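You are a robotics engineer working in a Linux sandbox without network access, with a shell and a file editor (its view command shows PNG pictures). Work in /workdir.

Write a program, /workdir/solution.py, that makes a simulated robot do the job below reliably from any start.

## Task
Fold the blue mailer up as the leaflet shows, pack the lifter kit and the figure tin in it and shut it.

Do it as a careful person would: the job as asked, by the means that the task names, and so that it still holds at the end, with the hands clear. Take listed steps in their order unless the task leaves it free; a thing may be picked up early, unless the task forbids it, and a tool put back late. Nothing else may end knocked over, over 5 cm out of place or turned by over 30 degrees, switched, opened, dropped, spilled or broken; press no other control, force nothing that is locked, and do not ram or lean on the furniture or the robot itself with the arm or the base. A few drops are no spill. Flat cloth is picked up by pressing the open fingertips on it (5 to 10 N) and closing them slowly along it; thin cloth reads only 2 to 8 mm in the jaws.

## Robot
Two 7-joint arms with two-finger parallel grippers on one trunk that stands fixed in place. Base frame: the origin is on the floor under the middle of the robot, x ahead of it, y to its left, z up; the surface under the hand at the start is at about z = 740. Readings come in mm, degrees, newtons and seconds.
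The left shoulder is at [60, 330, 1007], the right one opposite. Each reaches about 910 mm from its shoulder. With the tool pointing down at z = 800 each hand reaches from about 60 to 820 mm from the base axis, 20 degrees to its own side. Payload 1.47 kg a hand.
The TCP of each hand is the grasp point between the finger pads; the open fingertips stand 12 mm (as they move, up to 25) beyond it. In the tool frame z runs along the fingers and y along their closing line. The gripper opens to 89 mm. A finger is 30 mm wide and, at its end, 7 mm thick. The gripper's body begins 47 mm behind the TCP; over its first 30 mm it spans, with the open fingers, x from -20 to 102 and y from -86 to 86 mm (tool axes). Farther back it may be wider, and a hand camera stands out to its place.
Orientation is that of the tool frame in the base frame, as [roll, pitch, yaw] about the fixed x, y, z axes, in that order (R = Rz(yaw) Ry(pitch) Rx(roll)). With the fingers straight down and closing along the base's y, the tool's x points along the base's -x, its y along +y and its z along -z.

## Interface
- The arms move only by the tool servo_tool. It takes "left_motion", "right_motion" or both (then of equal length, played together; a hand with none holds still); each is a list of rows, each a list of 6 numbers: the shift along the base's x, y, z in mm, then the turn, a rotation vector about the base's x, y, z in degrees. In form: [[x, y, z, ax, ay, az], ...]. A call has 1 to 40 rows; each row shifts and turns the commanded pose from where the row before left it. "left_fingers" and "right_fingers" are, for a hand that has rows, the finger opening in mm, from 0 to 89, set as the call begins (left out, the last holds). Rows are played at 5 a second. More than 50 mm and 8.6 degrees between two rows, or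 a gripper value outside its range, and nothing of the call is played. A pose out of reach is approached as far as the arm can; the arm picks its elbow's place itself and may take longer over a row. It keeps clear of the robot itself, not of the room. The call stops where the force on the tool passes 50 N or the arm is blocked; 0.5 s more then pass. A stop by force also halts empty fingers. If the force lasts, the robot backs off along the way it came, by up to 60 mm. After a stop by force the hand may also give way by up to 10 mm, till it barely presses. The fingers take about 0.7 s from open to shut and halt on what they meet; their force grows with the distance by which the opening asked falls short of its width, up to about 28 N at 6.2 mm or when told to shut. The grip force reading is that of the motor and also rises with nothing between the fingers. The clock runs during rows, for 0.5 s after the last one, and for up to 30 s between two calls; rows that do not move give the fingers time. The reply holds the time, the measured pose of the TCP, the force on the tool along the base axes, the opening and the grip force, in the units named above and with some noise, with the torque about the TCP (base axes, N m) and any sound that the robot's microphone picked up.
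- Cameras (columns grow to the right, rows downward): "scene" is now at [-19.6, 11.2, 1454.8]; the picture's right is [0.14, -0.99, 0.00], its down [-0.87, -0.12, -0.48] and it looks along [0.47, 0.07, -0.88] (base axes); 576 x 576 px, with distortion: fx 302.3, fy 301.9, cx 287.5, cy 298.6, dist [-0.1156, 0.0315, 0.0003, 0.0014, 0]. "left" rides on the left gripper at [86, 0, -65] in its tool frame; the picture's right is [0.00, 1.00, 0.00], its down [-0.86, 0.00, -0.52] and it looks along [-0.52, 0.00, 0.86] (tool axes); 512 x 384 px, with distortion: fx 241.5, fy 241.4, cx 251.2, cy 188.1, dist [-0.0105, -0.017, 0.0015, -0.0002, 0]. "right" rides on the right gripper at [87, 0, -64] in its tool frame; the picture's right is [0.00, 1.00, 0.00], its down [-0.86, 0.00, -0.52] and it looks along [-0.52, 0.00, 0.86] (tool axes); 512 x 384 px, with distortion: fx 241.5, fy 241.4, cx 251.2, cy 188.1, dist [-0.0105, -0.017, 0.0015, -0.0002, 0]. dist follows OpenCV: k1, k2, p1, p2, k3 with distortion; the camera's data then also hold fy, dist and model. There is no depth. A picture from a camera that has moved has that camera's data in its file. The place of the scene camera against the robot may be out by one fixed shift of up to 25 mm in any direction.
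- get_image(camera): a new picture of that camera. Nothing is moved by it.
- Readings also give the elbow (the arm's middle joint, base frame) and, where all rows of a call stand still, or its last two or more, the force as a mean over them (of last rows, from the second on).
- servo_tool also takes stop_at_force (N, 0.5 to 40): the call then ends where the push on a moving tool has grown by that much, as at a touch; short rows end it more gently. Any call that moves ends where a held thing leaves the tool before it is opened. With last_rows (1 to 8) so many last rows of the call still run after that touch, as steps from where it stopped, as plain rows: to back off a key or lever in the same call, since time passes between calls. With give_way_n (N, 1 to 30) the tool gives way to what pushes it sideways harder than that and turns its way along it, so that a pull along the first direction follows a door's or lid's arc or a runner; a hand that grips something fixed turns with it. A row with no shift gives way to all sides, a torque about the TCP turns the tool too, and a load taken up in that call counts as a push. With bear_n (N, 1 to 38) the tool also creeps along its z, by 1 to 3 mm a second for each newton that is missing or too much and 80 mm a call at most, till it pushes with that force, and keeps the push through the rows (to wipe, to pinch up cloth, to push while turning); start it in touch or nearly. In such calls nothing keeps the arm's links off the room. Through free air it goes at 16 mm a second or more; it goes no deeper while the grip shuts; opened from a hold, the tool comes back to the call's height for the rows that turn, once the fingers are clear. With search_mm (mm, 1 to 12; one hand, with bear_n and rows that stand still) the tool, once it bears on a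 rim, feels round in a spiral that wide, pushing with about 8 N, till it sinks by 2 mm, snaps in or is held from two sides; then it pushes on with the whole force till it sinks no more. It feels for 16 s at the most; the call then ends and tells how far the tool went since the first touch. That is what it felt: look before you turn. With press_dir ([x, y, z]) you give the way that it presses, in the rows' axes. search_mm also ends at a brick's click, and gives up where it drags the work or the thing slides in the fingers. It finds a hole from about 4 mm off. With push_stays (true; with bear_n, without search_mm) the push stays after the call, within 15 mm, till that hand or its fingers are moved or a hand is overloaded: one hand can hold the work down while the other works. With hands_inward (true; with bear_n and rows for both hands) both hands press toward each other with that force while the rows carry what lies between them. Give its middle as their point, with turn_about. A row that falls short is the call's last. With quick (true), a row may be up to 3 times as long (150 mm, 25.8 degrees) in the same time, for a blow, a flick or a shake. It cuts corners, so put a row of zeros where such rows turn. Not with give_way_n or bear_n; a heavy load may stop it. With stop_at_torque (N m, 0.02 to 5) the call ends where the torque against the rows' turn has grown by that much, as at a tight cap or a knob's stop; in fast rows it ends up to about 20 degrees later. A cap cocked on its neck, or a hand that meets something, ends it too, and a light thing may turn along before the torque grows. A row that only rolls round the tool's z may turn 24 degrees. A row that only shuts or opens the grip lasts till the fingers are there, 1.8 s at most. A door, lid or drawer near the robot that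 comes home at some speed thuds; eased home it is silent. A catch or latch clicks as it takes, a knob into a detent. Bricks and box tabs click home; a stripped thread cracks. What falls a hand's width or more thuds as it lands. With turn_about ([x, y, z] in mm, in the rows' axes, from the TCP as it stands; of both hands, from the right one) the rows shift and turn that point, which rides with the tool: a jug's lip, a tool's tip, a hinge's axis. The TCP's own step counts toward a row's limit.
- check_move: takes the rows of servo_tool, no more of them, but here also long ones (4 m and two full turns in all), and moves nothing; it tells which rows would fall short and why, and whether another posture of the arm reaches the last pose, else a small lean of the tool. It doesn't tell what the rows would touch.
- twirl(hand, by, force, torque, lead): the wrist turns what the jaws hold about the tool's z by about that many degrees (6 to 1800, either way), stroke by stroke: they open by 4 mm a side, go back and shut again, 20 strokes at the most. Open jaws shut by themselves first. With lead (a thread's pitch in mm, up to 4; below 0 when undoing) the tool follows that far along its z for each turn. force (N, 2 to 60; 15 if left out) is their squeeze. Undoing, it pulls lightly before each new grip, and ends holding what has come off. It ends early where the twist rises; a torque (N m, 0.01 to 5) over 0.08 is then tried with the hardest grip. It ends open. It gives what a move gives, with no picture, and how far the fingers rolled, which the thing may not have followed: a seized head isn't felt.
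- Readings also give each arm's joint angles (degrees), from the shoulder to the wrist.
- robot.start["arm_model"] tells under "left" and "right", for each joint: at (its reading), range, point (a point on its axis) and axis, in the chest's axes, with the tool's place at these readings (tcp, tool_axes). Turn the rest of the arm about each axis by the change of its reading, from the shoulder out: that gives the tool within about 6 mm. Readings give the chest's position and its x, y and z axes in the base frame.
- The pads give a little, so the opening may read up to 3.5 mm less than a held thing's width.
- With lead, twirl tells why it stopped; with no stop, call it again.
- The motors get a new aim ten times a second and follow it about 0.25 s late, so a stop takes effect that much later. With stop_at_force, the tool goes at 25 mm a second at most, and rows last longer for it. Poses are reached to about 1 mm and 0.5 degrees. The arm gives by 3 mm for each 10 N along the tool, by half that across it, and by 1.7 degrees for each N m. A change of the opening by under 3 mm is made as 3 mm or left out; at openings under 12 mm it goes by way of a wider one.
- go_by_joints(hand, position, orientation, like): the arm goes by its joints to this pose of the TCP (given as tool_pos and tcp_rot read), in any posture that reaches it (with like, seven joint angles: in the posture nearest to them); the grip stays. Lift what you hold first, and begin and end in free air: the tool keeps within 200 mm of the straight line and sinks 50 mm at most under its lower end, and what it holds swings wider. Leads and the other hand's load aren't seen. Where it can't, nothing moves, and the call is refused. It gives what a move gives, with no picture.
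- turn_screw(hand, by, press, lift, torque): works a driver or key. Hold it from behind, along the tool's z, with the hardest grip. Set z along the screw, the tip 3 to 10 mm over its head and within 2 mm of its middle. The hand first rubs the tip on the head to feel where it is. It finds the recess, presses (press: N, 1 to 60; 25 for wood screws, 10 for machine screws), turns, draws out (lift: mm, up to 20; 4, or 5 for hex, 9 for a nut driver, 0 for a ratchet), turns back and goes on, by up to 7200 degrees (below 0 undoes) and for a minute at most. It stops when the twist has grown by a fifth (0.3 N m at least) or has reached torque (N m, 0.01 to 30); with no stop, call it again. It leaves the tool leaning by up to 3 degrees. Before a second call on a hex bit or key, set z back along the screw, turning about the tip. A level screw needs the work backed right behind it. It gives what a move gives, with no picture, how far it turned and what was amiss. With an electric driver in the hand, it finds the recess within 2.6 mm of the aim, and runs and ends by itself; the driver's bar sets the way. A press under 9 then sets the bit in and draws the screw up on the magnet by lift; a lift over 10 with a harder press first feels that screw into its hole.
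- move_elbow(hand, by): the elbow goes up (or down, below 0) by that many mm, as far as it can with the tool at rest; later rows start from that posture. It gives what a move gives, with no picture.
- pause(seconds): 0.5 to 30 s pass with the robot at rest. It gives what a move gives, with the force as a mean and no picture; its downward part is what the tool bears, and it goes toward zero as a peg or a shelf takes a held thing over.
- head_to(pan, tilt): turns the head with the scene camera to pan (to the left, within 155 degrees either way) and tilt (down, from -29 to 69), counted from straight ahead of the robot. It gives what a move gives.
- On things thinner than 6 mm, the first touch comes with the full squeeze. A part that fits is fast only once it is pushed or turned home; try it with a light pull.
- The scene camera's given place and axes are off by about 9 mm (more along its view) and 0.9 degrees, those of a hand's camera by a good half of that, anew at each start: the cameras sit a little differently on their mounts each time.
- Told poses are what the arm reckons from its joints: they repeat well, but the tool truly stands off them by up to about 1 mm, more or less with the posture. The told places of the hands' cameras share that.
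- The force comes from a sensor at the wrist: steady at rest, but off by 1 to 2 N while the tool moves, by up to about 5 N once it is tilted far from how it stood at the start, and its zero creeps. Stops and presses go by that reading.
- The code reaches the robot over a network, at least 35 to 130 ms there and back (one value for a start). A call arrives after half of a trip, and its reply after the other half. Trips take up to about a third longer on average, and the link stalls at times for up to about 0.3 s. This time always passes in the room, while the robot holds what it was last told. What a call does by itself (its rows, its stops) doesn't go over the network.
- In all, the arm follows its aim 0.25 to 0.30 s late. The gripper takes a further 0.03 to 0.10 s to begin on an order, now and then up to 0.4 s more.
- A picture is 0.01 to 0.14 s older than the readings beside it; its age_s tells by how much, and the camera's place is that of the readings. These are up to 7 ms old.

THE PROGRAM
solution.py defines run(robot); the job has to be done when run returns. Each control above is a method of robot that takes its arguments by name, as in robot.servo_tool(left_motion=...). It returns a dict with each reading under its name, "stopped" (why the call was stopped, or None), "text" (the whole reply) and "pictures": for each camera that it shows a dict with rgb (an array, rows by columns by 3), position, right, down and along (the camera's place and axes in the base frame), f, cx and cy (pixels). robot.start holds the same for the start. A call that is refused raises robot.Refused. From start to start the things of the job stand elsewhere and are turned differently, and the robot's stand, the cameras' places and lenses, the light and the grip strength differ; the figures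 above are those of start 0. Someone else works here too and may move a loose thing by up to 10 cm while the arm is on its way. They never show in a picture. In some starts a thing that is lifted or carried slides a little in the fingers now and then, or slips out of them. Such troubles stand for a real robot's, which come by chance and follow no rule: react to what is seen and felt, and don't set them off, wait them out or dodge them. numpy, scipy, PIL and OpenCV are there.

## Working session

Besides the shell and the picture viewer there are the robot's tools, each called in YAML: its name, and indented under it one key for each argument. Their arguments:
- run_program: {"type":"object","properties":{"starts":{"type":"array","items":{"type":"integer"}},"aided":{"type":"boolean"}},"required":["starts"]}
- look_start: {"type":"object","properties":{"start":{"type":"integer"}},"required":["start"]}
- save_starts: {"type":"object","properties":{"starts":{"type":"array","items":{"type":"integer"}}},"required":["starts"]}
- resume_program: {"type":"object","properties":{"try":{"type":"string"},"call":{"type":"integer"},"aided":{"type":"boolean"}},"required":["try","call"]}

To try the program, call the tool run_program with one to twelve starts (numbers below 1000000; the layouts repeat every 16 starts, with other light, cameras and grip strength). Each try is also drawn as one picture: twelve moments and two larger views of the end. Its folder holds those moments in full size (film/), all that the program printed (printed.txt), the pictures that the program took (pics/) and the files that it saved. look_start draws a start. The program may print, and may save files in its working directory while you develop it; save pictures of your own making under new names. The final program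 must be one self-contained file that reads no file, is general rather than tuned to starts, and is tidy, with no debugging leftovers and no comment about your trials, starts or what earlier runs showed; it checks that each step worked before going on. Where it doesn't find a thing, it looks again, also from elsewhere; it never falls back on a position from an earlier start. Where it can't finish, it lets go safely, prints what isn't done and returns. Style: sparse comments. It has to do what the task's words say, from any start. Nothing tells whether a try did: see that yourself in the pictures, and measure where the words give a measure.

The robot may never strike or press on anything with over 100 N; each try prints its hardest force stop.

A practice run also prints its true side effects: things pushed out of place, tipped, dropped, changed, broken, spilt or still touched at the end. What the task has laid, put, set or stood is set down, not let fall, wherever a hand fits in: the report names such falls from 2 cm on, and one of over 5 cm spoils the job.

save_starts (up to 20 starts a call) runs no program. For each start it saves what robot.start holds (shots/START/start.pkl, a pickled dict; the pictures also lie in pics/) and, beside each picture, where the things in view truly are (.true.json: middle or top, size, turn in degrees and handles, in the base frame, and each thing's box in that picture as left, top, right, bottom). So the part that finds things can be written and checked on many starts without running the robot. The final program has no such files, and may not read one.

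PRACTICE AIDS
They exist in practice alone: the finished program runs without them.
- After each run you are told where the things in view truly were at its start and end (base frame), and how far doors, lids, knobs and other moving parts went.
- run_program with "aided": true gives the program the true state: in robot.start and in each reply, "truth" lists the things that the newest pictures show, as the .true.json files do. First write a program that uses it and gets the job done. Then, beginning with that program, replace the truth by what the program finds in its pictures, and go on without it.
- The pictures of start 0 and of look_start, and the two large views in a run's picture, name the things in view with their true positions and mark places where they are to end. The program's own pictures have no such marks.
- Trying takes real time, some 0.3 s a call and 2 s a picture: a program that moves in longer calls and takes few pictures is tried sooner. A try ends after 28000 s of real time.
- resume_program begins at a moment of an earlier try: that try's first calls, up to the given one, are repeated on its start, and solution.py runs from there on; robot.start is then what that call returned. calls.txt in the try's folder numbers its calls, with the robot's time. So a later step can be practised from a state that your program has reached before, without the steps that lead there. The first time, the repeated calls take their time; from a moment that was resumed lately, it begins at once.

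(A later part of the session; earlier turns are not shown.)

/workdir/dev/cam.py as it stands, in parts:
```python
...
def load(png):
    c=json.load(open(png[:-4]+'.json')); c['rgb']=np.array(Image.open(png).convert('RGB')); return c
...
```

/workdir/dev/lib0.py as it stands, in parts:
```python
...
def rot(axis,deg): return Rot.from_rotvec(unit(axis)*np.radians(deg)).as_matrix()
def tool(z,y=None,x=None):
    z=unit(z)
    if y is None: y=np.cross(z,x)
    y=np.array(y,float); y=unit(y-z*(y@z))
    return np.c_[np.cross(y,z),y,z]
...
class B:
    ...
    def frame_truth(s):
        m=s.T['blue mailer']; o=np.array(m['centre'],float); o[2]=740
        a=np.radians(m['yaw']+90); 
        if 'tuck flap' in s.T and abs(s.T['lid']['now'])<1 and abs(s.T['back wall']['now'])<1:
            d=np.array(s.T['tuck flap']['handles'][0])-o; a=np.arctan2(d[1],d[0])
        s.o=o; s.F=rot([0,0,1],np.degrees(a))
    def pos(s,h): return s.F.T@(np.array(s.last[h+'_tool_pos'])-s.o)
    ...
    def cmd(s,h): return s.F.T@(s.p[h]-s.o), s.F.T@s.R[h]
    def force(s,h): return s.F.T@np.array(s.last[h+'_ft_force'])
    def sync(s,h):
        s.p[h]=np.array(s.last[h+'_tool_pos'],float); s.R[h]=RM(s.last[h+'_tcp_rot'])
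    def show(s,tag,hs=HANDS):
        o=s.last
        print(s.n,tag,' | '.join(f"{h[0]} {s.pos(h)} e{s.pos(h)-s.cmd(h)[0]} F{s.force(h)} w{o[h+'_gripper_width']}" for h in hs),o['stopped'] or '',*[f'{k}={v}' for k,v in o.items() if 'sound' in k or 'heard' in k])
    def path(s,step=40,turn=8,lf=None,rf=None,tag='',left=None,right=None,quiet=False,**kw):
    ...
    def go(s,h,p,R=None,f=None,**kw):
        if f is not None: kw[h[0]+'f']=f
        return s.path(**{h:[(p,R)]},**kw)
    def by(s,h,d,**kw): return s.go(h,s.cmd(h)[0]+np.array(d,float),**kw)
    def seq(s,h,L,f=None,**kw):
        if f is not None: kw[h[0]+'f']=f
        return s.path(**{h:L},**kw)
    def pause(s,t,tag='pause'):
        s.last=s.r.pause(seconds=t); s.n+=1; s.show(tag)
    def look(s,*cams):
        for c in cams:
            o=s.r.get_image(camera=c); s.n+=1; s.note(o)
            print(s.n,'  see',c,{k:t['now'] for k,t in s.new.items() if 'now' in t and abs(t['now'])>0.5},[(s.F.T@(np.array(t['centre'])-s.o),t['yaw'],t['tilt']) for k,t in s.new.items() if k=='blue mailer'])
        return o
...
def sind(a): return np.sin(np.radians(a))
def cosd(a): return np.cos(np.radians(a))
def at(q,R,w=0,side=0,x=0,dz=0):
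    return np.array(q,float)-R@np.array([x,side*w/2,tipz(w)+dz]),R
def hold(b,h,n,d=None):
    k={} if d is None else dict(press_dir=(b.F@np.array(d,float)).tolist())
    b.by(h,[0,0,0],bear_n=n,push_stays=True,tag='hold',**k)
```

```bash
cd /workdir; cat >> dev/lib0.py <<'EOF'
def free(b,h):
    if np.linalg.norm(b.pos(h)-b.cmd(h)[0])>1.5: b.sync(h)
def engage(b,h,p,R,d,N,f=0):
    d=np.array(d,float)
    for t in range(5):
        b.go(h,p+[0,0,12],R,f=f,quiet=True); free(b,h); b.go(h,p,R,quiet=True)
        b.by(h,[0,0,-7],stop_at_force=2,step=1,quiet=True); z0=b.pos(h)[2]
        b.by(h,d*2.5+[0,0,-0.7],step=0.75,quiet=True)
        for k in range(14):
            F=-b.force(h)@d
            if b.pos(h)[2]-z0>0.9: print('rode up'); break
            if F>N: b.show('engaged',[h]); return True
            b.by(h,d*1.5,step=0.75,quiet=True)
        b.by(h,-8*d,quiet=True)
EOF
cat > dev/e3.py <<'EOF'
def run(robot):
    b=B(robot); b.frame_truth()
    Rr=rot(U,25)@tool(D,x=V)
    b.path(left=[([-150,40,120],tool(D,x=-V))],right=[([30,-65,150],Rr)],lf=0,rf=0,quiet=True)
    b.path(right=[at([38,15,30],Rr,0,0,-15),at([38,15,8],Rr,0,0,-15)],quiet=True)
    o=b.by('right',[0,0,-10],stop_at_force=3,step=2,quiet=True)
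    hold(b,'right',30,D)
    p,R=at([-124,32,5],tool(D,x=-V))
    engage(b,'left',p,R,U,7.5)
    L=62.5; t0=0
    for th in (3,6,9,12,16,20,25,30,40,50,60,70,80):
        f=b.force('left'); fr=-f[0]*cosd(t0)+f[2]*sind(t0)
        want=9 if t0<20 else 3
        dr=np.clip((want-fr)/4,-1,1) if t0<40 else 0
        b.by('left',[L*(cosd(t0)-cosd(th))+dr*cosd(t0),0,(L*(sind(th)-sind(t0))-dr*sind(t0))*(th<=50)],step=2,tag=f'th{th}'); t0=th
        f=b.force('left')
        if th in (6,12,20,30,50,70,80): b.look('left')
    b.by('left',[-50,0,0],step=5,quiet=True)
    b.look('left')
    b.pause(10)
    b.look('left','scene')
EOF
cat dev/lib0.py dev/e3.py > solution.py
```

```text
(no output)
```

run_program:
  starts: [9]
  aided: true

```text
start 9: the program ran to its end; ended at 47 s after 37 calls; force stops 0; side effects: swap box is still touched; picture: runs/016_start9/film.png
truly, at the start (base frame, mm): blue mailer middle [391.0, 98.0, 741.0], turned -96.0 degrees; lifter kit middle [457.0, -238.0, 759.0], turned 113.0 degrees; blue mailer inside top [395.0, 98.0, 743.0], turned -96.0 degrees; figure tin middle [551.0, -204.0, 758.0], turned 106.0 degrees; swap goods board middle [504.0, -221.0, 745.0], turned 110.0 degrees; blue mailer right inner wall middle [372.0, -90.0, 741.0], turned to -0.0 degrees (shut 90.0, open 0.0); blue mailer back wall middle [473.0, 90.0, 741.0], turned to -0.0 degrees (shut 90.0, open 0.0); blue mailer left back ear middle [483.0, 197.0, 741.0], turned to 0.0 degrees (shut 90.0, open 0.0); blue mailer left outer wall middle [403.0, 218.0, 741.0], turned to -0.0 degrees (shut 90.0, open 0.0); blue mailer right wall top middle [375.0, -56.0, 741.0], turned to -0.0 degrees (shut 90.0, open 0.0); blue mailer right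 back ear middle [461.0, -17.0, 741.0], turned to 0.0 degrees (shut 90.0, open 0.0); blue mailer left wall top middle [406.0, 252.0, 741.0], turned to -0.0 degrees (shut 90.0, open 0.0); blue mailer right lid wing middle [544.0, -18.0, 741.0], turned to 0.0 degrees (shut 90.0, open 0.0); blue mailer lid middle [554.0, 82.0, 741.0], turned to -0.0 degrees (shut 90.0, open 0.0); blue mailer left lid wing middle [564.0, 181.0, 741.0], turned to 0.0 degrees (shut 90.0, open 0.0); blue mailer right outer wall middle [379.0, -21.0, 741.0], turned to -0.0 degrees (shut 90.0, open 0.0)
truly, at the end (base frame, mm): blue mailer middle [396.0, 101.0, 741.0], turned -96.0 degrees; lifter kit middle [457.0, -238.0, 759.0], turned 113.0 degrees; blue mailer inside top [400.0, 101.0, 743.0], turned -96.0 degrees; blue mailer back wall middle [479.0, 92.0, 741.0], turned to 0.0 degrees (shut 90.0, open 0.0); blue mailer front wall middle [314.0, 110.0, 743.0], turned to 3.1 degrees (shut 90.0, open 0.0); blue mailer left back ear middle [489.0, 199.0, 742.0], turned to 0.0 degrees (shut 90.0, open 0.0); blue mailer left front ear middle [327.0, 217.0, 743.0], turned to 0.0 degrees (shut 90.0, open 0.0); blue mailer left outer wall middle [409.0, 221.0, 742.0], turned to 0.0 degrees (shut 90.0, open 0.0); blue mailer lid middle [560.0, 84.0, 742.0], turned to -0.0 degrees (shut 90.0, open 0.0); blue mailer right back ear middle [466.0, -14.0, 742.0], turned to 0.0 degrees (shut 90.0, open 0.0); blue mailer left wall top middle [413.0, 255.0, 742.0], turned to -0.0 degrees (shut 90.0, open 0.0); blue mailer right outer wall middle [383.0, -18.0, 742.0], turned to 0.1 degrees (shut 90.0, open 0.0); blue mailer left lid wing middle [570.0, 183.0, 742.0], turned to 0.0 degrees (shut 90.0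, open 0.0); blue mailer right front ear middle [304.0, 3.0, 743.0], turned to 0.0 degrees (shut 90.0, open 0.0); blue mailer left inner wall middle [417.0, 289.0, 742.0], turned to -0.0 degrees (shut 90.0, open 0.0); blue mailer right wall top middle [380.0, -53.0, 742.0], turned to -0.0 degrees (shut 90.0, open 0.0)
truly, parts that move: blue mailer right inner wall turns from 90 (shut) to 0 (open) degrees: -0 at the start, -0 to -0 on the way, -0 at the end; blue mailer back wall turns from 90 (shut) to 0 (open) degrees: -0 at the start, -0 to 0.2 on the way, 0 at the end; blue mailer left back ear turns from 90 (shut) to 0 (open) degrees: 0 at the start, 0 to 0 on the way, 0 at the end; blue mailer left outer wall turns from 90 (shut) to 0 (open) degrees: -0 at the start, -0 to -0 on the way, 0 at the end; blue mailer right wall top turns from 90 (shut) to 0 (open) degrees: -0 at the start, -0 to -0 on the way, -0 at the end; blue mailer right back ear turns from 90 (shut) to 0 (open) degrees: 0 at the start, 0 to 0 on the way, 0 at the end; blue mailer left wall top turns from 90 (shut) to 0 (open) degrees: -0 at the start, -0 to -0 on the way, -0 at the end; blue mailer right lid wing turns from 90 (shut) to 0 (open) degrees: 0 at the start, 0 to 0 on the way, 0 at the end
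4 hold r [38.  19.2 31. ] e[0. 0. 0.] F[-2.6 -2.7  9.6] w0.0 
12 engaged l [-118.7   32.    24.4] e[-3.2 -0.   0.8] F[-7.5 -0.4  6.1] w0.0 
13 th3 l [-118.1   32.6   24.9] e[-3.   0.6 -2. ] F[-4.5  0.6 -0.7] w0.0 
14 th6 l [-117.7   33.    28.1] e[-3.9  1.  -2. ] F[-5.5  0.1 -0.8] w0.0 
15   see left {'front wall': 3.5} [(array([2.8, 2.3, 1. ]), -96.0, 0)]
16 th9 l [-116.8   33.3   30.9] e[-4.3  1.3 -2.3] F[-5.6  1.5 -1.1] w0.0 
17 th12 l [-116.1   33.5   33.7] e[-5.2  1.5 -2.6] F[-6.4  0.3 -1.7] w0.0 
18   see left {'front wall': 8.5} [(array([2.7, 3.3, 1. ]), -96.0, 0)]
19 th16 l [-114.7   33.6   37.7] e[-5.6  1.6 -2.7] F[-7.   1.8 -1.7] w0.0 
20 th20 l [-113.1   33.8   40.6] e[-6.   1.8 -3.7] F[-8.5  1.4 -1.9] w0.0 
21   see left {'front wall': 14.4} [(array([4.7, 3.5, 2. ]), -96.0, 0)]
22 th25 l [-111.1   33.6   46.7] e[-5.1  1.6 -3. ] F[-7.7  0.4 -1.6] w0.0 
23 th30 l [-105.3   31.6   54.8] e[-1.  -0.4 -0.1] F[-0.3 -0.  -0.2] w0.0 
24   see left {'front wall': 3.1} [(array([4.7, 3.5, 1. ]), -96.0, 0)]
25 th40 l [-98.4  32.   63.3] e[-1.  -0.  -0.2] F[-0.2 -0.1  0. ] w0.0 
26 th50 l [-90.5  32.   70.8] e[-0.9  0.  -0.4] F[-0.2  0.1 -0.3] w0.0 
27   see left {'front wall': 3.1} [(array([4.7, 3.5, 1. ]), -96.0, 0)]
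28 th60 l [-81.   32.2  71.2] e[-0.3  0.2  0. ] F[-0.2  0.2 -0.2] w0.0 
29 th70 l [-71.4  32.1  70.9] e[-0.6  0.1 -0.3] F[ 0.   0.  -0.3] w0.0 
30   see left {'front wall': 3.1} [(array([4.7, 3.5, 1. ]), -96.0, 0)]
31 th80 l [-61.4  32.2  71.4] e[-1.1  0.2  0.2] F[-0.3 -0.  -0.1] w0.0 
32   see left {'front wall': 3.1} [(array([4.7, 3.5, 1. ]), -96.0, 0)]
34   see left {'front wall': 3.1} [(array([4.7, 3.5, 1. ]), -96.0, 0)]
35 pause l [-111.5   31.9   71. ] e[-1.2 -0.1 -0.2] F[-0.2  0.1 -0.1] w0.0 | r [42.6 21.6 30.8] e[ 4.6  2.4 -0.2] F[-1.9 -4.  28.9] w0.0 
36   see left {'front wall': 3.1} [(array([4.7, 3.5, 1. ]), -96.0, 0)]
37   see scene {'front wall': 3.1} [(array([4.7, 3.5, 1. ]), -96.0, 0)]
```

```bash
cd /workdir; cat > dev/e3.py <<'EOF'
def run(robot):
    b=B(robot); b.frame_truth()
    Rr=rot(U,35)@tool(D,x=U)
    b.path(left=[([-150,40,120],tool(D,x=-V))],right=[([30,-65,150],tool(D,x=V))],lf=0,rf=0,quiet=True)
    b.path(right=[at([30,-25,40],Rr),at([30,-25,10],Rr)],quiet=True)
    o=b.by('right',[0,0,-10],stop_at_force=3,step=2,quiet=True)
    hold(b,'right',30,D)
    p,R=at([-124,32,5],tool(D,x=-V))
    engage(b,'left',p,R,U,7.5)
    L=62.5
    p0=b.cmd('left')[0]; H=p0+[L,0,0]
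    b.seq('left',[(H+(L-min(th/3,4))*np.array([-cosd(th),0,sind(th)]),None) for th in np.arange(2,31,2)],step=3)
    b.look('left')
    b.by('left',[-25,0,0],step=5,quiet=True); b.look('left')
    b.o=np.r_[np.array(b.T['blue mailer']['centre'][:2]),740]
    free(b,'left')
    R=rot(V,-30)@tool(D,x=-V)
    b.seq('left',[at([-135,40,30],R),at([-125,40,4.5],R)],f=0)
    H=np.array([-51.5,40,1.5])
    def pt(th,r,off): return H+r*np.array([-cosd(th),0,sind(th)])-off*np.array([sind(th),0,cosd(th)])
    # closed fingers as a ramp under the wall
    for A,back in (((20,30,40,50,60),30),((50,60,70,80,90),60),((80,90,100,110),80),((100,110,120,130),95)):
        Ls=[]
        for th in A:
            R=rot(V,-30+max(0,th-60)*0.6)@tool(D,x=-V)
            Ls.append(at(pt(th,50,1.5),R,12,-1,0,0.3))
        b.seq('left',Ls,step=5,tag=f'th{th}'); b.look('left')
        b.go('left',*at(pt(back,50,1.5),rot(V,-30+max(0,back-60)*0.6)@tool(D,x=-V),12,-1),step=5); b.look('left')
    b.pause(20); b.look('left','scene')
EOF
cat dev/lib0.py dev/e3.py > solution.py
```

```text
(no output)
```

run_program:
  starts: [9]
  aided: true

```text
start 9: the program ran to its end; ended at 68 s after 36 calls; force stops 0; side effects: swap box is still touched; picture: runs/017_start9/film.png
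truly, at the start (base frame, mm): blue mailer middle [391.0, 98.0, 741.0], turned -96.0 degrees; lifter kit middle [457.0, -238.0, 759.0], turned 113.0 degrees; blue mailer inside top [395.0, 98.0, 743.0], turned -96.0 degrees; figure tin middle [551.0, -204.0, 758.0], turned 106.0 degrees; swap goods board middle [504.0, -221.0, 745.0], turned 110.0 degrees; blue mailer right inner wall middle [372.0, -90.0, 741.0], turned to -0.0 degrees (shut 90.0, open 0.0); blue mailer back wall middle [473.0, 90.0, 741.0], turned to -0.0 degrees (shut 90.0, open 0.0); blue mailer left back ear middle [483.0, 197.0, 741.0], turned to 0.0 degrees (shut 90.0, open 0.0); blue mailer left outer wall middle [403.0, 218.0, 741.0], turned to -0.0 degrees (shut 90.0, open 0.0); blue mailer right wall top middle [375.0, -56.0, 741.0], turned to -0.0 degrees (shut 90.0, open 0.0); blue mailer right back ear middle [461.0, -17.0, 741.0], turned to 0.0 degrees (shut 90.0, open 0.0); blue mailer left wall top middle [406.0, 252.0, 741.0], turned to -0.0 degrees (shut 90.0, open 0.0); blue mailer right lid wing middle [544.0, -18.0, 741.0], turned to 0.0 degrees (shut 90.0, open 0.0); blue mailer lid middle [554.0, 82.0, 741.0], turned to -0.0 degrees (shut 90.0, open 0.0); blue mailer left lid wing middle [564.0, 181.0, 741.0], turned to 0.0 degrees (shut 90.0, open 0.0); blue mailer right outer wall middle [379.0, -21.0, 741.0], turned to -0.0 degrees (shut 90.0, open 0.0)
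truly, at the end (base frame, mm): blue mailer middle [396.0, 101.0, 741.0], turned -97.0 degrees; lifter kit middle [457.0, -238.0, 759.0], turned 113.0 degrees; blue mailer inside top [400.0, 100.0, 743.0], turned -97.0 degrees; blue mailer back wall middle [479.0, 91.0, 741.0], turned to 0.0 degrees (shut 90.0, open 0.0); blue mailer front wall middle [314.0, 110.0, 742.0], turned to 0.0 degrees (shut 90.0, open 0.0); blue mailer right back ear middle [465.0, -16.0, 742.0], turned to 0.0 degrees (shut 90.0, open 0.0); blue mailer right outer wall middle [382.0, -19.0, 742.0], turned to 0.0 degrees (shut 90.0, open 0.0); blue mailer left front ear middle [327.0, 217.0, 742.0], turned to 0.0 degrees (shut 90.0, open 0.0); blue mailer right wall top middle [378.0, -53.0, 742.0], turned to -0.0 degrees (shut 90.0, open 0.0); blue mailer left outer wall middle [410.0, 220.0, 742.0], turned to 0.0 degrees (shut 90.0, open 0.0); blue mailer right front ear middle [303.0, 3.0, 742.0], turned to 0.0 degrees (shut 90.0, open 0.0); blue mailer lid middle [559.0, 82.0, 742.0], turned to -0.0 degrees (shut 90.0, open 0.0); blue mailer left wall top middle [414.0, 254.0, 742.0], turned to -0.0 degrees (shut 90.0, open 0.0); blue mailer right inner wall middle [374.0, -87.0, 742.0], turned to -0.0 degrees (shut 90.0, open 0.0); blue mailer left back ear middle [489.0, 198.0, 742.0], turned to 0.0 degrees (shut 90.0, open 0.0); blue mailer left inner wall middle [418.0, 288.0, 742.0], turned to -0.0 degrees (shut 90.0, open 0.0)
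truly, parts that move: blue mailer right inner wall turns from 90 (shut) to 0 (open) degrees: -0 at the start, -0 to -0 on the way, -0 at the end; blue mailer back wall turns from 90 (shut) to 0 (open) degrees: -0 at the start, -0 to -0 on the way, 0 at the end; blue mailer left back ear turns from 90 (shut) to 0 (open) degrees: 0 at the start, 0 to 0 on the way, 0 at the end; blue mailer left outer wall turns from 90 (shut) to 0 (open) degrees: -0 at the start, -0 to -0 on the way, 0 at the end; blue mailer right wall top turns from 90 (shut) to 0 (open) degrees: -0 at the start, -0 to -0 on the way, -0 at the end; blue mailer right back ear turns from 90 (shut) to 0 (open) degrees: 0 at the start, 0 to 0 on the way, 0 at the end; blue mailer left wall top turns from 90 (shut) to 0 (open) degrees: -0 at the start, -0 to -0 on the way, -0 at the end; blue mailer right lid wing turns from 90 (shut) to 0 (open) degrees: 0 at the start, 0 to 0 on the way, 0 at the end
4 hold r [ 30.7 -38.4  24.2] e[0. 0. 0.] F[-2.7 -2.7 10.2] w0.0 
12 engaged l [-119.5   31.8   24.3] e[-4.  -0.2  0.8] F[-8.9  1.4  7.2] w0.0 
13  l [-103.4   30.8   52.8] e[ 0.3 -1.2  0. ] F[-0.2 -0.1 -0.1] w0.0 
14   see left {} [(array([4.8, 2.5, 1. ]), -97.0, 0)]
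16   see left {} [(array([4.8, 2.5, 1. ]), -97.0, 0)]
17  l [-137.8   39.    26.2] e[-0.7 -1.   0.6] F[1.  0.1 1.1] w0.0 
18 th60 l [-95.9  39.7  63.1] e[-0.2 -0.3  0.1] F[0.8 0.3 1.1] w0.0 
19   see left {} [(array([0., 0., 1.]), -97.0, 0)]
20  l [-113.4   39.4   43.6] e[-0.2 -0.6 -0.3] F[1.3 0.2 0.9] w0.0 
21   see left {} [(array([0., 0., 1.]), -97.0, 0)]
22 th90 l [-64.5  39.   74.9] e[-0.4 -1.  -0.1] F[ 0.3 -0.1  0.5] w0.0 
23   see left {} [(array([0., 0., 1.]), -97.0, 0)]
24  l [-96.3  39.3  62.8] e[-0.8 -0.7  0.1] F[1.  0.2 1.4] w0.0 
25   see left {} [(array([0., 0., 1.]), -97.0, 0)]
26 th110 l [-42.2  38.8  74.8] e[-0.4 -1.2  0.5] F[-0.   0.1  0.5] w0.0 
27   see left {} [(array([0., 0., 1.]), -97.0, 0)]
28  l [-75.7  39.5  72.2] e[-0.6 -0.5 -0.2] F[0.7 0.3 0.6] w0.0 
29   see left {} [(array([0., 0., 1.]), -97.0, 0)]
30 th130 l [-21.7  39.   66. ] e[-0.6 -1.  -0.8] F[-0.7 -0.3 -0.5] w0.0 
31   see left {} [(array([0., 0., 1.]), -97.0, 0)]
32  l [-59.1  39.3  74.9] e[-0.7 -0.7 -0.3] F[0.2 0.1 0.3] w0.0 
33   see left {} [(array([0., 0., 1.]), -97.0, 0)]
34 pause l [-58.8  39.3  74.9] e[-0.4 -0.7 -0.3] F[0.2 0.1 0.1] w0.0 | r [ 30.  -38.8  23.8] e[ 4.1  2.1 -0.4] F[-2.1 -4.2 28.4] w0.0 
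35   see left {} [(array([-0.1,  1. ,  1. ]), -97.0, 0)]
36   see scene {} [(array([-0.1,  1. ,  1. ]), -97.0, 0)]
```

```bash
cd /workdir; ls; ls dev runs; cat dev/lib0.py; cat dev/e3.py
```

```text
dev
pics
runs
shots
solution.py
start0
dev:
cam.py
e1.py
e2.py
e3.py
kin.py
lib0.py
mont.py

runs:
002_start0
003_start11
004_start11
005_start11
006_start11
007_start11
008_start11
009_start11
010_start14
011_start9
012_start9
013_start9
014_start9
015_start9
016_start9
017_start9
import numpy as np, json
from scipy.spatial.transform import Rotation as Rot
np.set_printoptions(precision=1,suppress=True,linewidth=200)
HANDS=('left','right')
def RM(rpy): return Rot.from_euler('xyz', rpy, degrees=True).as_matrix()
def unit(a): a=np.array(a,float); return a/np.linalg.norm(a)
def rot(axis,deg): return Rot.from_rotvec(unit(axis)*np.radians(deg)).as_matrix()
def tool(z,y=None,x=None):
    z=unit(z)
    if y is None: y=np.cross(z,x)
    y=np.array(y,float); y=unit(y-z*(y@z))
    return np.c_[np.cross(y,z),y,z]
def tipz(w):
    return -90.9+np.sqrt(55**2-(w/2+26-35)**2)+61
class B:
    def __init__(s, robot):
        s.r=robot; s.last=robot.start; s.n=0
        s.p={h:np.array(robot.start[h+'_tool_pos'],float) for h in HANDS}
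        s.R={h:RM(robot.start[h+'_tcp_rot']) for h in HANDS}
        s.o=np.zeros(3); s.F=np.eye(3); s.T={}
        s.note(robot.start)
    def note(s,o):
        s.new={t['name'].replace('blue mailer ',''):t for t in o.get('truth',[]) or []}
        s.T.update(s.new)
    def frame_truth(s):
        m=s.T['blue mailer']; o=np.array(m['centre'],float); o[2]=740
        a=np.radians(m['yaw']+90); 
        if 'tuck flap' in s.T and abs(s.T['lid']['now'])<1 and abs(s.T['back wall']['now'])<1:
            d=np.array(s.T['tuck flap']['handles'][0])-o; a=np.arctan2(d[1],d[0])
        s.o=o; s.F=rot([0,0,1],np.degrees(a))
    def pos(s,h): return s.F.T@(np.array(s.last[h+'_tool_pos'])-s.o)
    def ori(s,h): return s.F.T@RM(s.last[h+'_tcp_rot'])
    def cmd(s,h): return s.F.T@(s.p[h]-s.o), s.F.T@s.R[h]
    def force(s,h): return s.F.T@np.array(s.last[h+'_ft_force'])
    def sync(s,h):
        s.p[h]=np.array(s.last[h+'_tool_pos'],float); s.R[h]=RM(s.last[h+'_tcp_rot'])
    def show(s,tag,hs=HANDS):
        o=s.last
        print(s.n,tag,' | '.join(f"{h[0]} {s.pos(h)} e{s.pos(h)-s.cmd(h)[0]} F{s.force(h)} w{o[h+'_gripper_width']}" for h in hs),o['stopped'] or '',*[f'{k}={v}' for k,v in o.items() if 'sound' in k or 'heard' in k])
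    def path(s,step=40,turn=8,lf=None,rf=None,tag='',left=None,right=None,quiet=False,**kw):
        P={h:list(x) for h,x in (('left',left),('right',right)) if x is not None}
        K=max(len(x) for x in P.values())
        rows={h:[] for h in P}; P0={h:(s.p[h],s.R[h]) for h in P}
        for k in range(K):
            d={}
            for h in P:
                p,R=P[h][min(k,len(P[h])-1)]
                p=s.p[h] if p is None else s.o+s.F@np.array(p,float); R=s.R[h] if R is None else s.F@R
                d[h]=np.r_[p-s.p[h],np.degrees(Rot.from_matrix(R@s.R[h].T).as_rotvec())]
                s.p[h]=p; s.R[h]=R
            n=int(max(max(1,np.ceil(np.linalg.norm(x[:3])/step-1e-6),np.ceil(np.linalg.norm(x[3:])/turn-1e-6)) for x in d.values()))
            for h in P: rows[h]+=[(d[h]/n).tolist()]*n
        N=len(next(iter(rows.values())))
        for i in range(0,N,40):
            a={h+'_motion':rows[h][i:i+40] for h in P}
            if lf is not None: a['left_fingers']=lf
            if rf is not None: a['right_fingers']=rf
            o=s.r.servo_tool(**a,**kw); s.last=o; s.n+=1
            if o['stopped']: break
        if o['stopped']:
            import re
            m=re.search(r'row (\d+)',o['stopped'])
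            for h in P:
                if m and 'line' in o['stopped']:
                    k=i+int(m.group(1))-1; A=np.array(rows[h]); p=P0[h][0]+A[:k,:3].sum(0); R=P0[h][1]
                    d=A[k,:3]; t=(np.array(o[h+'_tool_pos'])-p)@d/max(d@d,1e-9)
                    s.p[h]=p+t*d
                    if np.abs(A[:,3:]).sum()>0.1: s.R[h]=RM(o[h+'_tcp_rot'])
                else: s.sync(h)
            if 'line' in o['stopped']: o['stopped']='STOP'
        elif 'bear_n' in kw:
            for h in P: s.sync(h)
        if 'short' in o['text'] or 'reach' in o['text']: print('   TEXT',[l for l in o['text'].split('\n') if not l.startswith(('left_','right_','chest','head','time'))])
        if not quiet: s.show(tag,list(P))
        return o
    def go(s,h,p,R=None,f=None,**kw):
        if f is not None: kw[h[0]+'f']=f
        return s.path(**{h:[(p,R)]},**kw)
    def by(s,h,d,**kw): return s.go(h,s.cmd(h)[0]+np.array(d,float),**kw)
    def seq(s,h,L,f=None,**kw):
        if f is not None: kw[h[0]+'f']=f
        return s.path(**{h:L},**kw)
    def pause(s,t,tag='pause'):
        s.last=s.r.pause(seconds=t); s.n+=1; s.show(tag)
    def look(s,*cams):
        for c in cams:
            o=s.r.get_image(camera=c); s.n+=1; s.note(o)
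            print(s.n,'  see',c,{k:t['now'] for k,t in s.new.items() if 'now' in t and abs(t['now'])>0.5},[(s.F.T@(np.array(t['centre'])-s.o),t['yaw'],t['tilt']) for k,t in s.new.items() if k=='blue mailer'])
        return o
D=[0,0,-1]; U=np.array([1.,0,0]); V=np.array([0,1.,0]); Z=np.array([0,0,1.])
def sind(a): return np.sin(np.radians(a))
def cosd(a): return np.cos(np.radians(a))
def at(q,R,w=0,side=0,x=0,dz=0):
    return np.array(q,float)-R@np.array([x,side*w/2,tipz(w)+dz]),R
def hold(b,h,n,d=None):
    k={} if d is None else dict(press_dir=(b.F@np.array(d,float)).tolist())
    b.by(h,[0,0,0],bear_n=n,push_stays=True,tag='hold',**k)
def free(b,h):
    if np.linalg.norm(b.pos(h)-b.cmd(h)[0])>1.5: b.sync(h)
def engage(b,h,p,R,d,N,f=0):
    d=np.array(d,float)
    for t in range(5):
        b.go(h,p+[0,0,12],R,f=f,quiet=True); free(b,h); b.go(h,p,R,quiet=True)
        b.by(h,[0,0,-7],stop_at_force=2,step=1,quiet=True); z0=b.pos(h)[2]
        b.by(h,d*2.5+[0,0,-0.7],step=0.75,quiet=True)
        for k in range(14):
            F=-b.force(h)@d
            if b.pos(h)[2]-z0>0.9: print('rode up'); break
            if F>N: b.show('engaged',[h]); return True
            b.by(h,d*1.5,step=0.75,quiet=True)
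        b.by(h,-8*d,quiet=True)
def run(robot):
    b=B(robot); b.frame_truth()
    Rr=rot(U,35)@tool(D,x=U)
    b.path(left=[([-150,40,120],tool(D,x=-V))],right=[([30,-65,150],tool(D,x=V))],lf=0,rf=0,quiet=True)
    b.path(right=[at([30,-25,40],Rr),at([30,-25,10],Rr)],quiet=True)
    o=b.by('right',[0,0,-10],stop_at_force=3,step=2,quiet=True)
    hold(b,'right',30,D)
    p,R=at([-124,32,5],tool(D,x=-V))
    engage(b,'left',p,R,U,7.5)
    L=62.5
    p0=b.cmd('left')[0]; H=p0+[L,0,0]
    b.seq('left',[(H+(L-min(th/3,4))*np.array([-cosd(th),0,sind(th)]),None) for th in np.arange(2,31,2)],step=3)
    b.look('left')
    b.by('left',[-25,0,0],step=5,quiet=True); b.look('left')
    b.o=np.r_[np.array(b.T['blue mailer']['centre'][:2]),740]
    free(b,'left')
    R=rot(V,-30)@tool(D,x=-V)
    b.seq('left',[at([-135,40,30],R),at([-125,40,4.5],R)],f=0)
    H=np.array([-51.5,40,1.5])
    def pt(th,r,off): return H+r*np.array([-cosd(th),0,sind(th)])-off*np.array([sind(th),0,cosd(th)])
    # closed fingers as a ramp under the wall
    for A,back in (((20,30,40,50,60),30),((50,60,70,80,90),60),((80,90,100,110),80),((100,110,120,130),95)):
        Ls=[]
        for th in A:
            R=rot(V,-30+max(0,th-60)*0.6)@tool(D,x=-V)
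            Ls.append(at(pt(th,50,1.5),R,12,-1,0,0.3))
        b.seq('left',Ls,step=5,tag=f'th{th}'); b.look('left')
        b.go('left',*at(pt(back,50,1.5),rot(V,-30+max(0,back-60)*0.6)@tool(D,x=-V),12,-1),step=5); b.look('left')
    b.pause(20); b.look('left','scene')
```

View /workdir/start0/pics/000_scene.png

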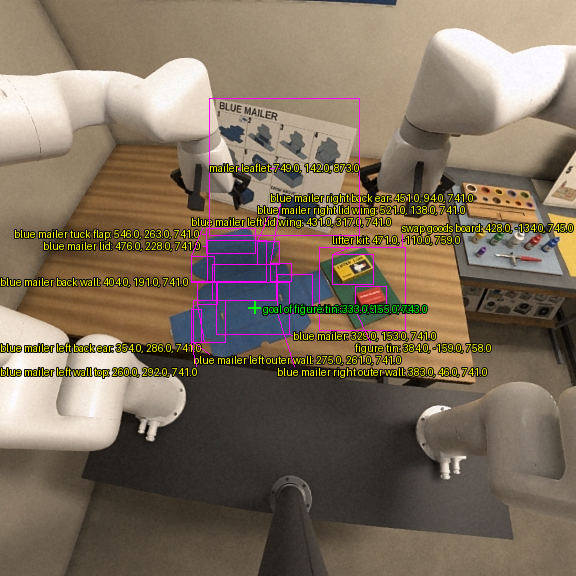

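```bash
cd /workdir; cat dev/kin.py; cat dev/cam.py; cat dev/mont.py | head -30; python3 - <<'E'
import pickle,json,glob,numpy as np
for s in range(16):
    T={}
    for f in glob.glob(f'shots/{s}/pics/*.true.json'):
        j=json.load(open(f)); 
        for t in (j if isinstance(j,list) else j.get('things',j.get('truth'))): T[t['name']]=t
    m=T['blue mailer']; o=np.array(m['centre']); a=np.radians(m['yaw']+90); F=np.array([[np.cos(a),-np.sin(a),0],[np.sin(a),np.cos(a),0],[0,0,1]])
    def rel(n):
        if n not in T: return None
        t=T[n]; return (F.T@(np.array(t['centre'])-o))[:2].round().tolist(), round((t['yaw']-m['yaw']+90)%180-90)
    print(s,o[:2].round(),round(m['yaw']+90),'board',rel('swap goods board'),'leaf',rel('mailer leaflet'),'kit',T['lifter kit']['centre'][:2],round(T['lifter kit']['yaw']),'tin',T['figure tin']['centre'][:2],round(T['figure tin']['yaw']))
print(T['mailer leaflet'])
E
ls pics | head; ls /tmp/*.png
```

```text
import numpy as np, pickle
from scipy.spatial.transform import Rotation as Rot
np.set_printoptions(precision=1,suppress=True,linewidth=200)
S=pickle.load(open('/workdir/shots/0/start.pkl','rb'))
M=S['arm_model']
def fk(h,q):
    m=M[h]; R=np.eye(3); t=np.zeros(3); pts=[];ax=[]
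    for i in range(7):
        a=np.array(m['axis'][i]); a/=np.linalg.norm(a); p=np.array(m['point'][i])
        pts.append(R@p+t+[0,0,1007]); ax.append(R@a)
        Ri=Rot.from_rotvec(a*np.radians(q[i]-m['at'][i])).as_matrix()
        t=t+R@(p-Ri@p); R=R@Ri
    return R@np.array(m['tcp'])+t+[0,0,1007], R@np.array(m['tool_axes']).T, np.array(pts), np.array(ax)
if __name__=='__main__':
    for h in('left','right'):
        for q in ([0]*7,[90,0,0,90,0,90,0],M[h]['at'],[106.4, -116.0, -59.1, 156.7, -72.1, 126.0, -175.6],[163.7, -91.4, -87.0, 103.7, -90.5, 70.5, -175.1]):
            p,R,P,A=fk(h,q); print(h,q,p,Rot.from_matrix(R).as_euler('xyz',degrees=True),P[3],P[5])
    for s in range(16):
        d=pickle.load(open(f'/workdir/shots/{s}/start.pkl','rb'))
        print(s,d['left_tool_pos'],d['right_tool_pos'],d['left_joint angles'],d['right_joint angles'],d['chest position'],d['head pan, tilt'])
import numpy as np, json, cv2
from PIL import Image
def load(png):
    c=json.load(open(png[:-4]+'.json')); c['rgb']=np.array(Image.open(png).convert('RGB')); return c
def project(c,P):
    P=np.asarray(P,float); d=P-np.array(c['position'])
    z=d@np.array(c['along']); x=d@np.array(c['right'])/z; y=d@np.array(c['down'])/z
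    k1,k2,p1,p2,k3=c['dist']; r=x*x+y*y; g=1+k1*r+k2*r*r+k3*r**3
    xd=x*g+2*p1*x*y+p2*(r+2*x*x); yd=y*g+p1*(r+2*y*y)+2*p2*x*y
    return np.stack([c['f']*xd+c['cx'],c['fy']*yd+c['cy']],-1)
def ortho(c,o,u,v,ur,vr,res):
    U,V=np.meshgrid(np.arange(ur[1],ur[0],-res),np.arange(vr[1],vr[0],-res),indexing='ij')
    P=np.array(o)+U[...,None]*u+V[...,None]*v
    q=project(c,P).astype(np.float32)
    return cv2.remap(c['rgb'],q[...,0],q[...,1],cv2.INTER_CUBIC)
import sys
from PIL import Image, ImageDraw
import os
def mont(files,out,cols=2,scale=1.0,rot=0,crop=None):
    ims=[]
    for f in files:
        im=Image.open(f).convert('RGB')
        if crop: im=im.crop(crop)
        if rot: im=im.rotate(rot,expand=True)
        im=im.resize((int(im.width*scale),int(im.height*scale)),Image.LANCZOS)
        ImageDraw.Draw(im).text((3,3),os.path.basename(f),fill=(255,255,0))
        ims.append(im)
    W=max(i.width for i in ims);H=max(i.height for i in ims)
    rows=(len(ims)+cols-1)//cols
    M=Image.new('RGB',(W*cols,H*rows))
    for i,im in enumerate(ims): M.paste(im,((i%cols)*W,(i//cols)*H))
    M.save(out)
if __name__=='__main__':
    import argparse
    a=argparse.ArgumentParser(); a.add_argument('files',nargs='+'); a.add_argument('-o',default='/tmp/m.png'); a.add_argument('-c',type=int,default=2); a.add_argument('-s',type=float,default=1); a.add_argument('-r',type=float,default=0); a.add_argument('--crop',type=int,nargs=4)
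    x=a.parse_args(); mont(x.files,x.o,x.c,x.s,x.r,x.crop)
0 [329. 153.] 27 board ([-42.0, -301.0], 2) leaf ([369.0, -200.0], -42) kit [471.0, -110.0] -58 tin [384.0, -159.0] -65
1 [334. 108.] -28 board ([246.0, -358.0], 8) leaf None kit [430.0, -341.0] -107 tin [336.0, -307.0] -114
2 [335. 181.] -16 board None leaf None kit [397.0, -107.0] -2 tin [389.0, -207.0] -9
3 [330.  93.] 7 board ([91.0, -401.0], 71) leaf None kit [479.0, -245.0] -9 tin [459.0, -343.0] -16
4 [303.  73.] 3 board ([68.0, -379.0], 73) leaf None kit [379.0, -351.0] 169 tin [402.0, -254.0] 162
5 [508. 207.] -19 board ([144.0, -390.0], -27) leaf None kit [552.0, -245.0] -133 tin [482.0, -173.0] -140
6 [370. 131.] 12 board ([17.0, -373.0], -43) leaf None kit [507.0, -256.0] -118 tin [421.0, -204.0] -125
7 [316. 176.] -5 board ([192.0, -367.0], 18) leaf None kit [426.0, -217.0] 106 tin [524.0, -196.0] 99
8 [369.  71.] -26 board ([264.0, -284.0], 11) leaf None kit [434.0, -287.0] 78 tin [530.0, -313.0] 71
9 [391.  98.] -6 board ([146.0, -305.0], 26) leaf None kit [457.0, -238.0] 113 tin [551.0, -204.0] 106
10 [357. 179.] -34 board ([299.0, -234.0], -48) leaf None kit [467.0, -132.0] 11 tin [481.0, -231.0] 4
11 [442. 231.] 3 board ([9.0, -398.0], -55) leaf None kit [441.0, -127.0] 41 tin [502.0, -205.0] 34
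12 [353. 183.] 7 board ([87.0, -326.0], -68) leaf None kit [455.0, -86.0] 32 tin [503.0, -174.0] 25
13 [523. 218.] 16 board ([-109.0, -388.0], 88) leaf None kit [513.0, -136.0] 17 tin [537.0, -234.0] 10
14 [342. 149.] 3 board ([60.0, -380.0], -16) leaf None kit [373.0, -216.0] 80 tin [471.0, -239.0] 73
15 [332. 109.] -22 board None leaf ([362.0, 211.0], 26) kit [394.0, -345.0] -117 tin [308.0, -295.0] -124
{'name': 'mailer leaflet', 'centre': [747.0, 169.0, 873.0], 'size': [420.0, 193.0, 265.0], 'yaw': -86.0, 'tilt': 0, 'foot_top_z': [740.0, 1005.0], 'box': [126, 222, 422, 358]}
/tmp/m.png
/tmp/m2.png
```

```bash
cd /workdir; cat > dev/e4.py <<'E'
def lift(b,h,p,R,d,L,A,N=5):
    d=np.array(d,float)
    if not engage(b,h,p,R,d,N-1.5): return
    p0=b.cmd(h)[0]; H=p0+L*d
    b.seq(h,[(H+(L-0.6*min(th/10,1))*(-d*cosd(th)+Z*sind(th)),None) for th in np.arange(1.5,A+.1,1.5)],step=8,bear_n=N,press_dir=(b.F@d).tolist(),tag='lift')
def run(robot):
    b=B(robot); b.frame_truth()
    Rr=rot(U,20)@tool(D,x=-U)
    Rl=tool(D,x=-V)
    b.path(left=[([-150,0,120],Rl)],right=[([80,-85,150],Rr)],lf=0,rf=0,quiet=True)
    b.path(right=[at([80,-35,40],Rr),at([80,-35,10],Rr)],quiet=True)
    o=b.by('right',[0,0,-10],stop_at_force=3,step=2,quiet=True)
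    hold(b,'right',25,D)
    p,R=at([-124,-35,5],rot(V,-2)@Rl)
    lift(b,'left',p,R,U,166,33)
    b.look('left','right')
    b.by('left',[-25,0,0],step=5); b.look('left','right','scene')
    b.pause(20); b.look('left','right')
E
cat dev/lib0.py dev/e4.py > solution.py
```

```text
(no output)
```

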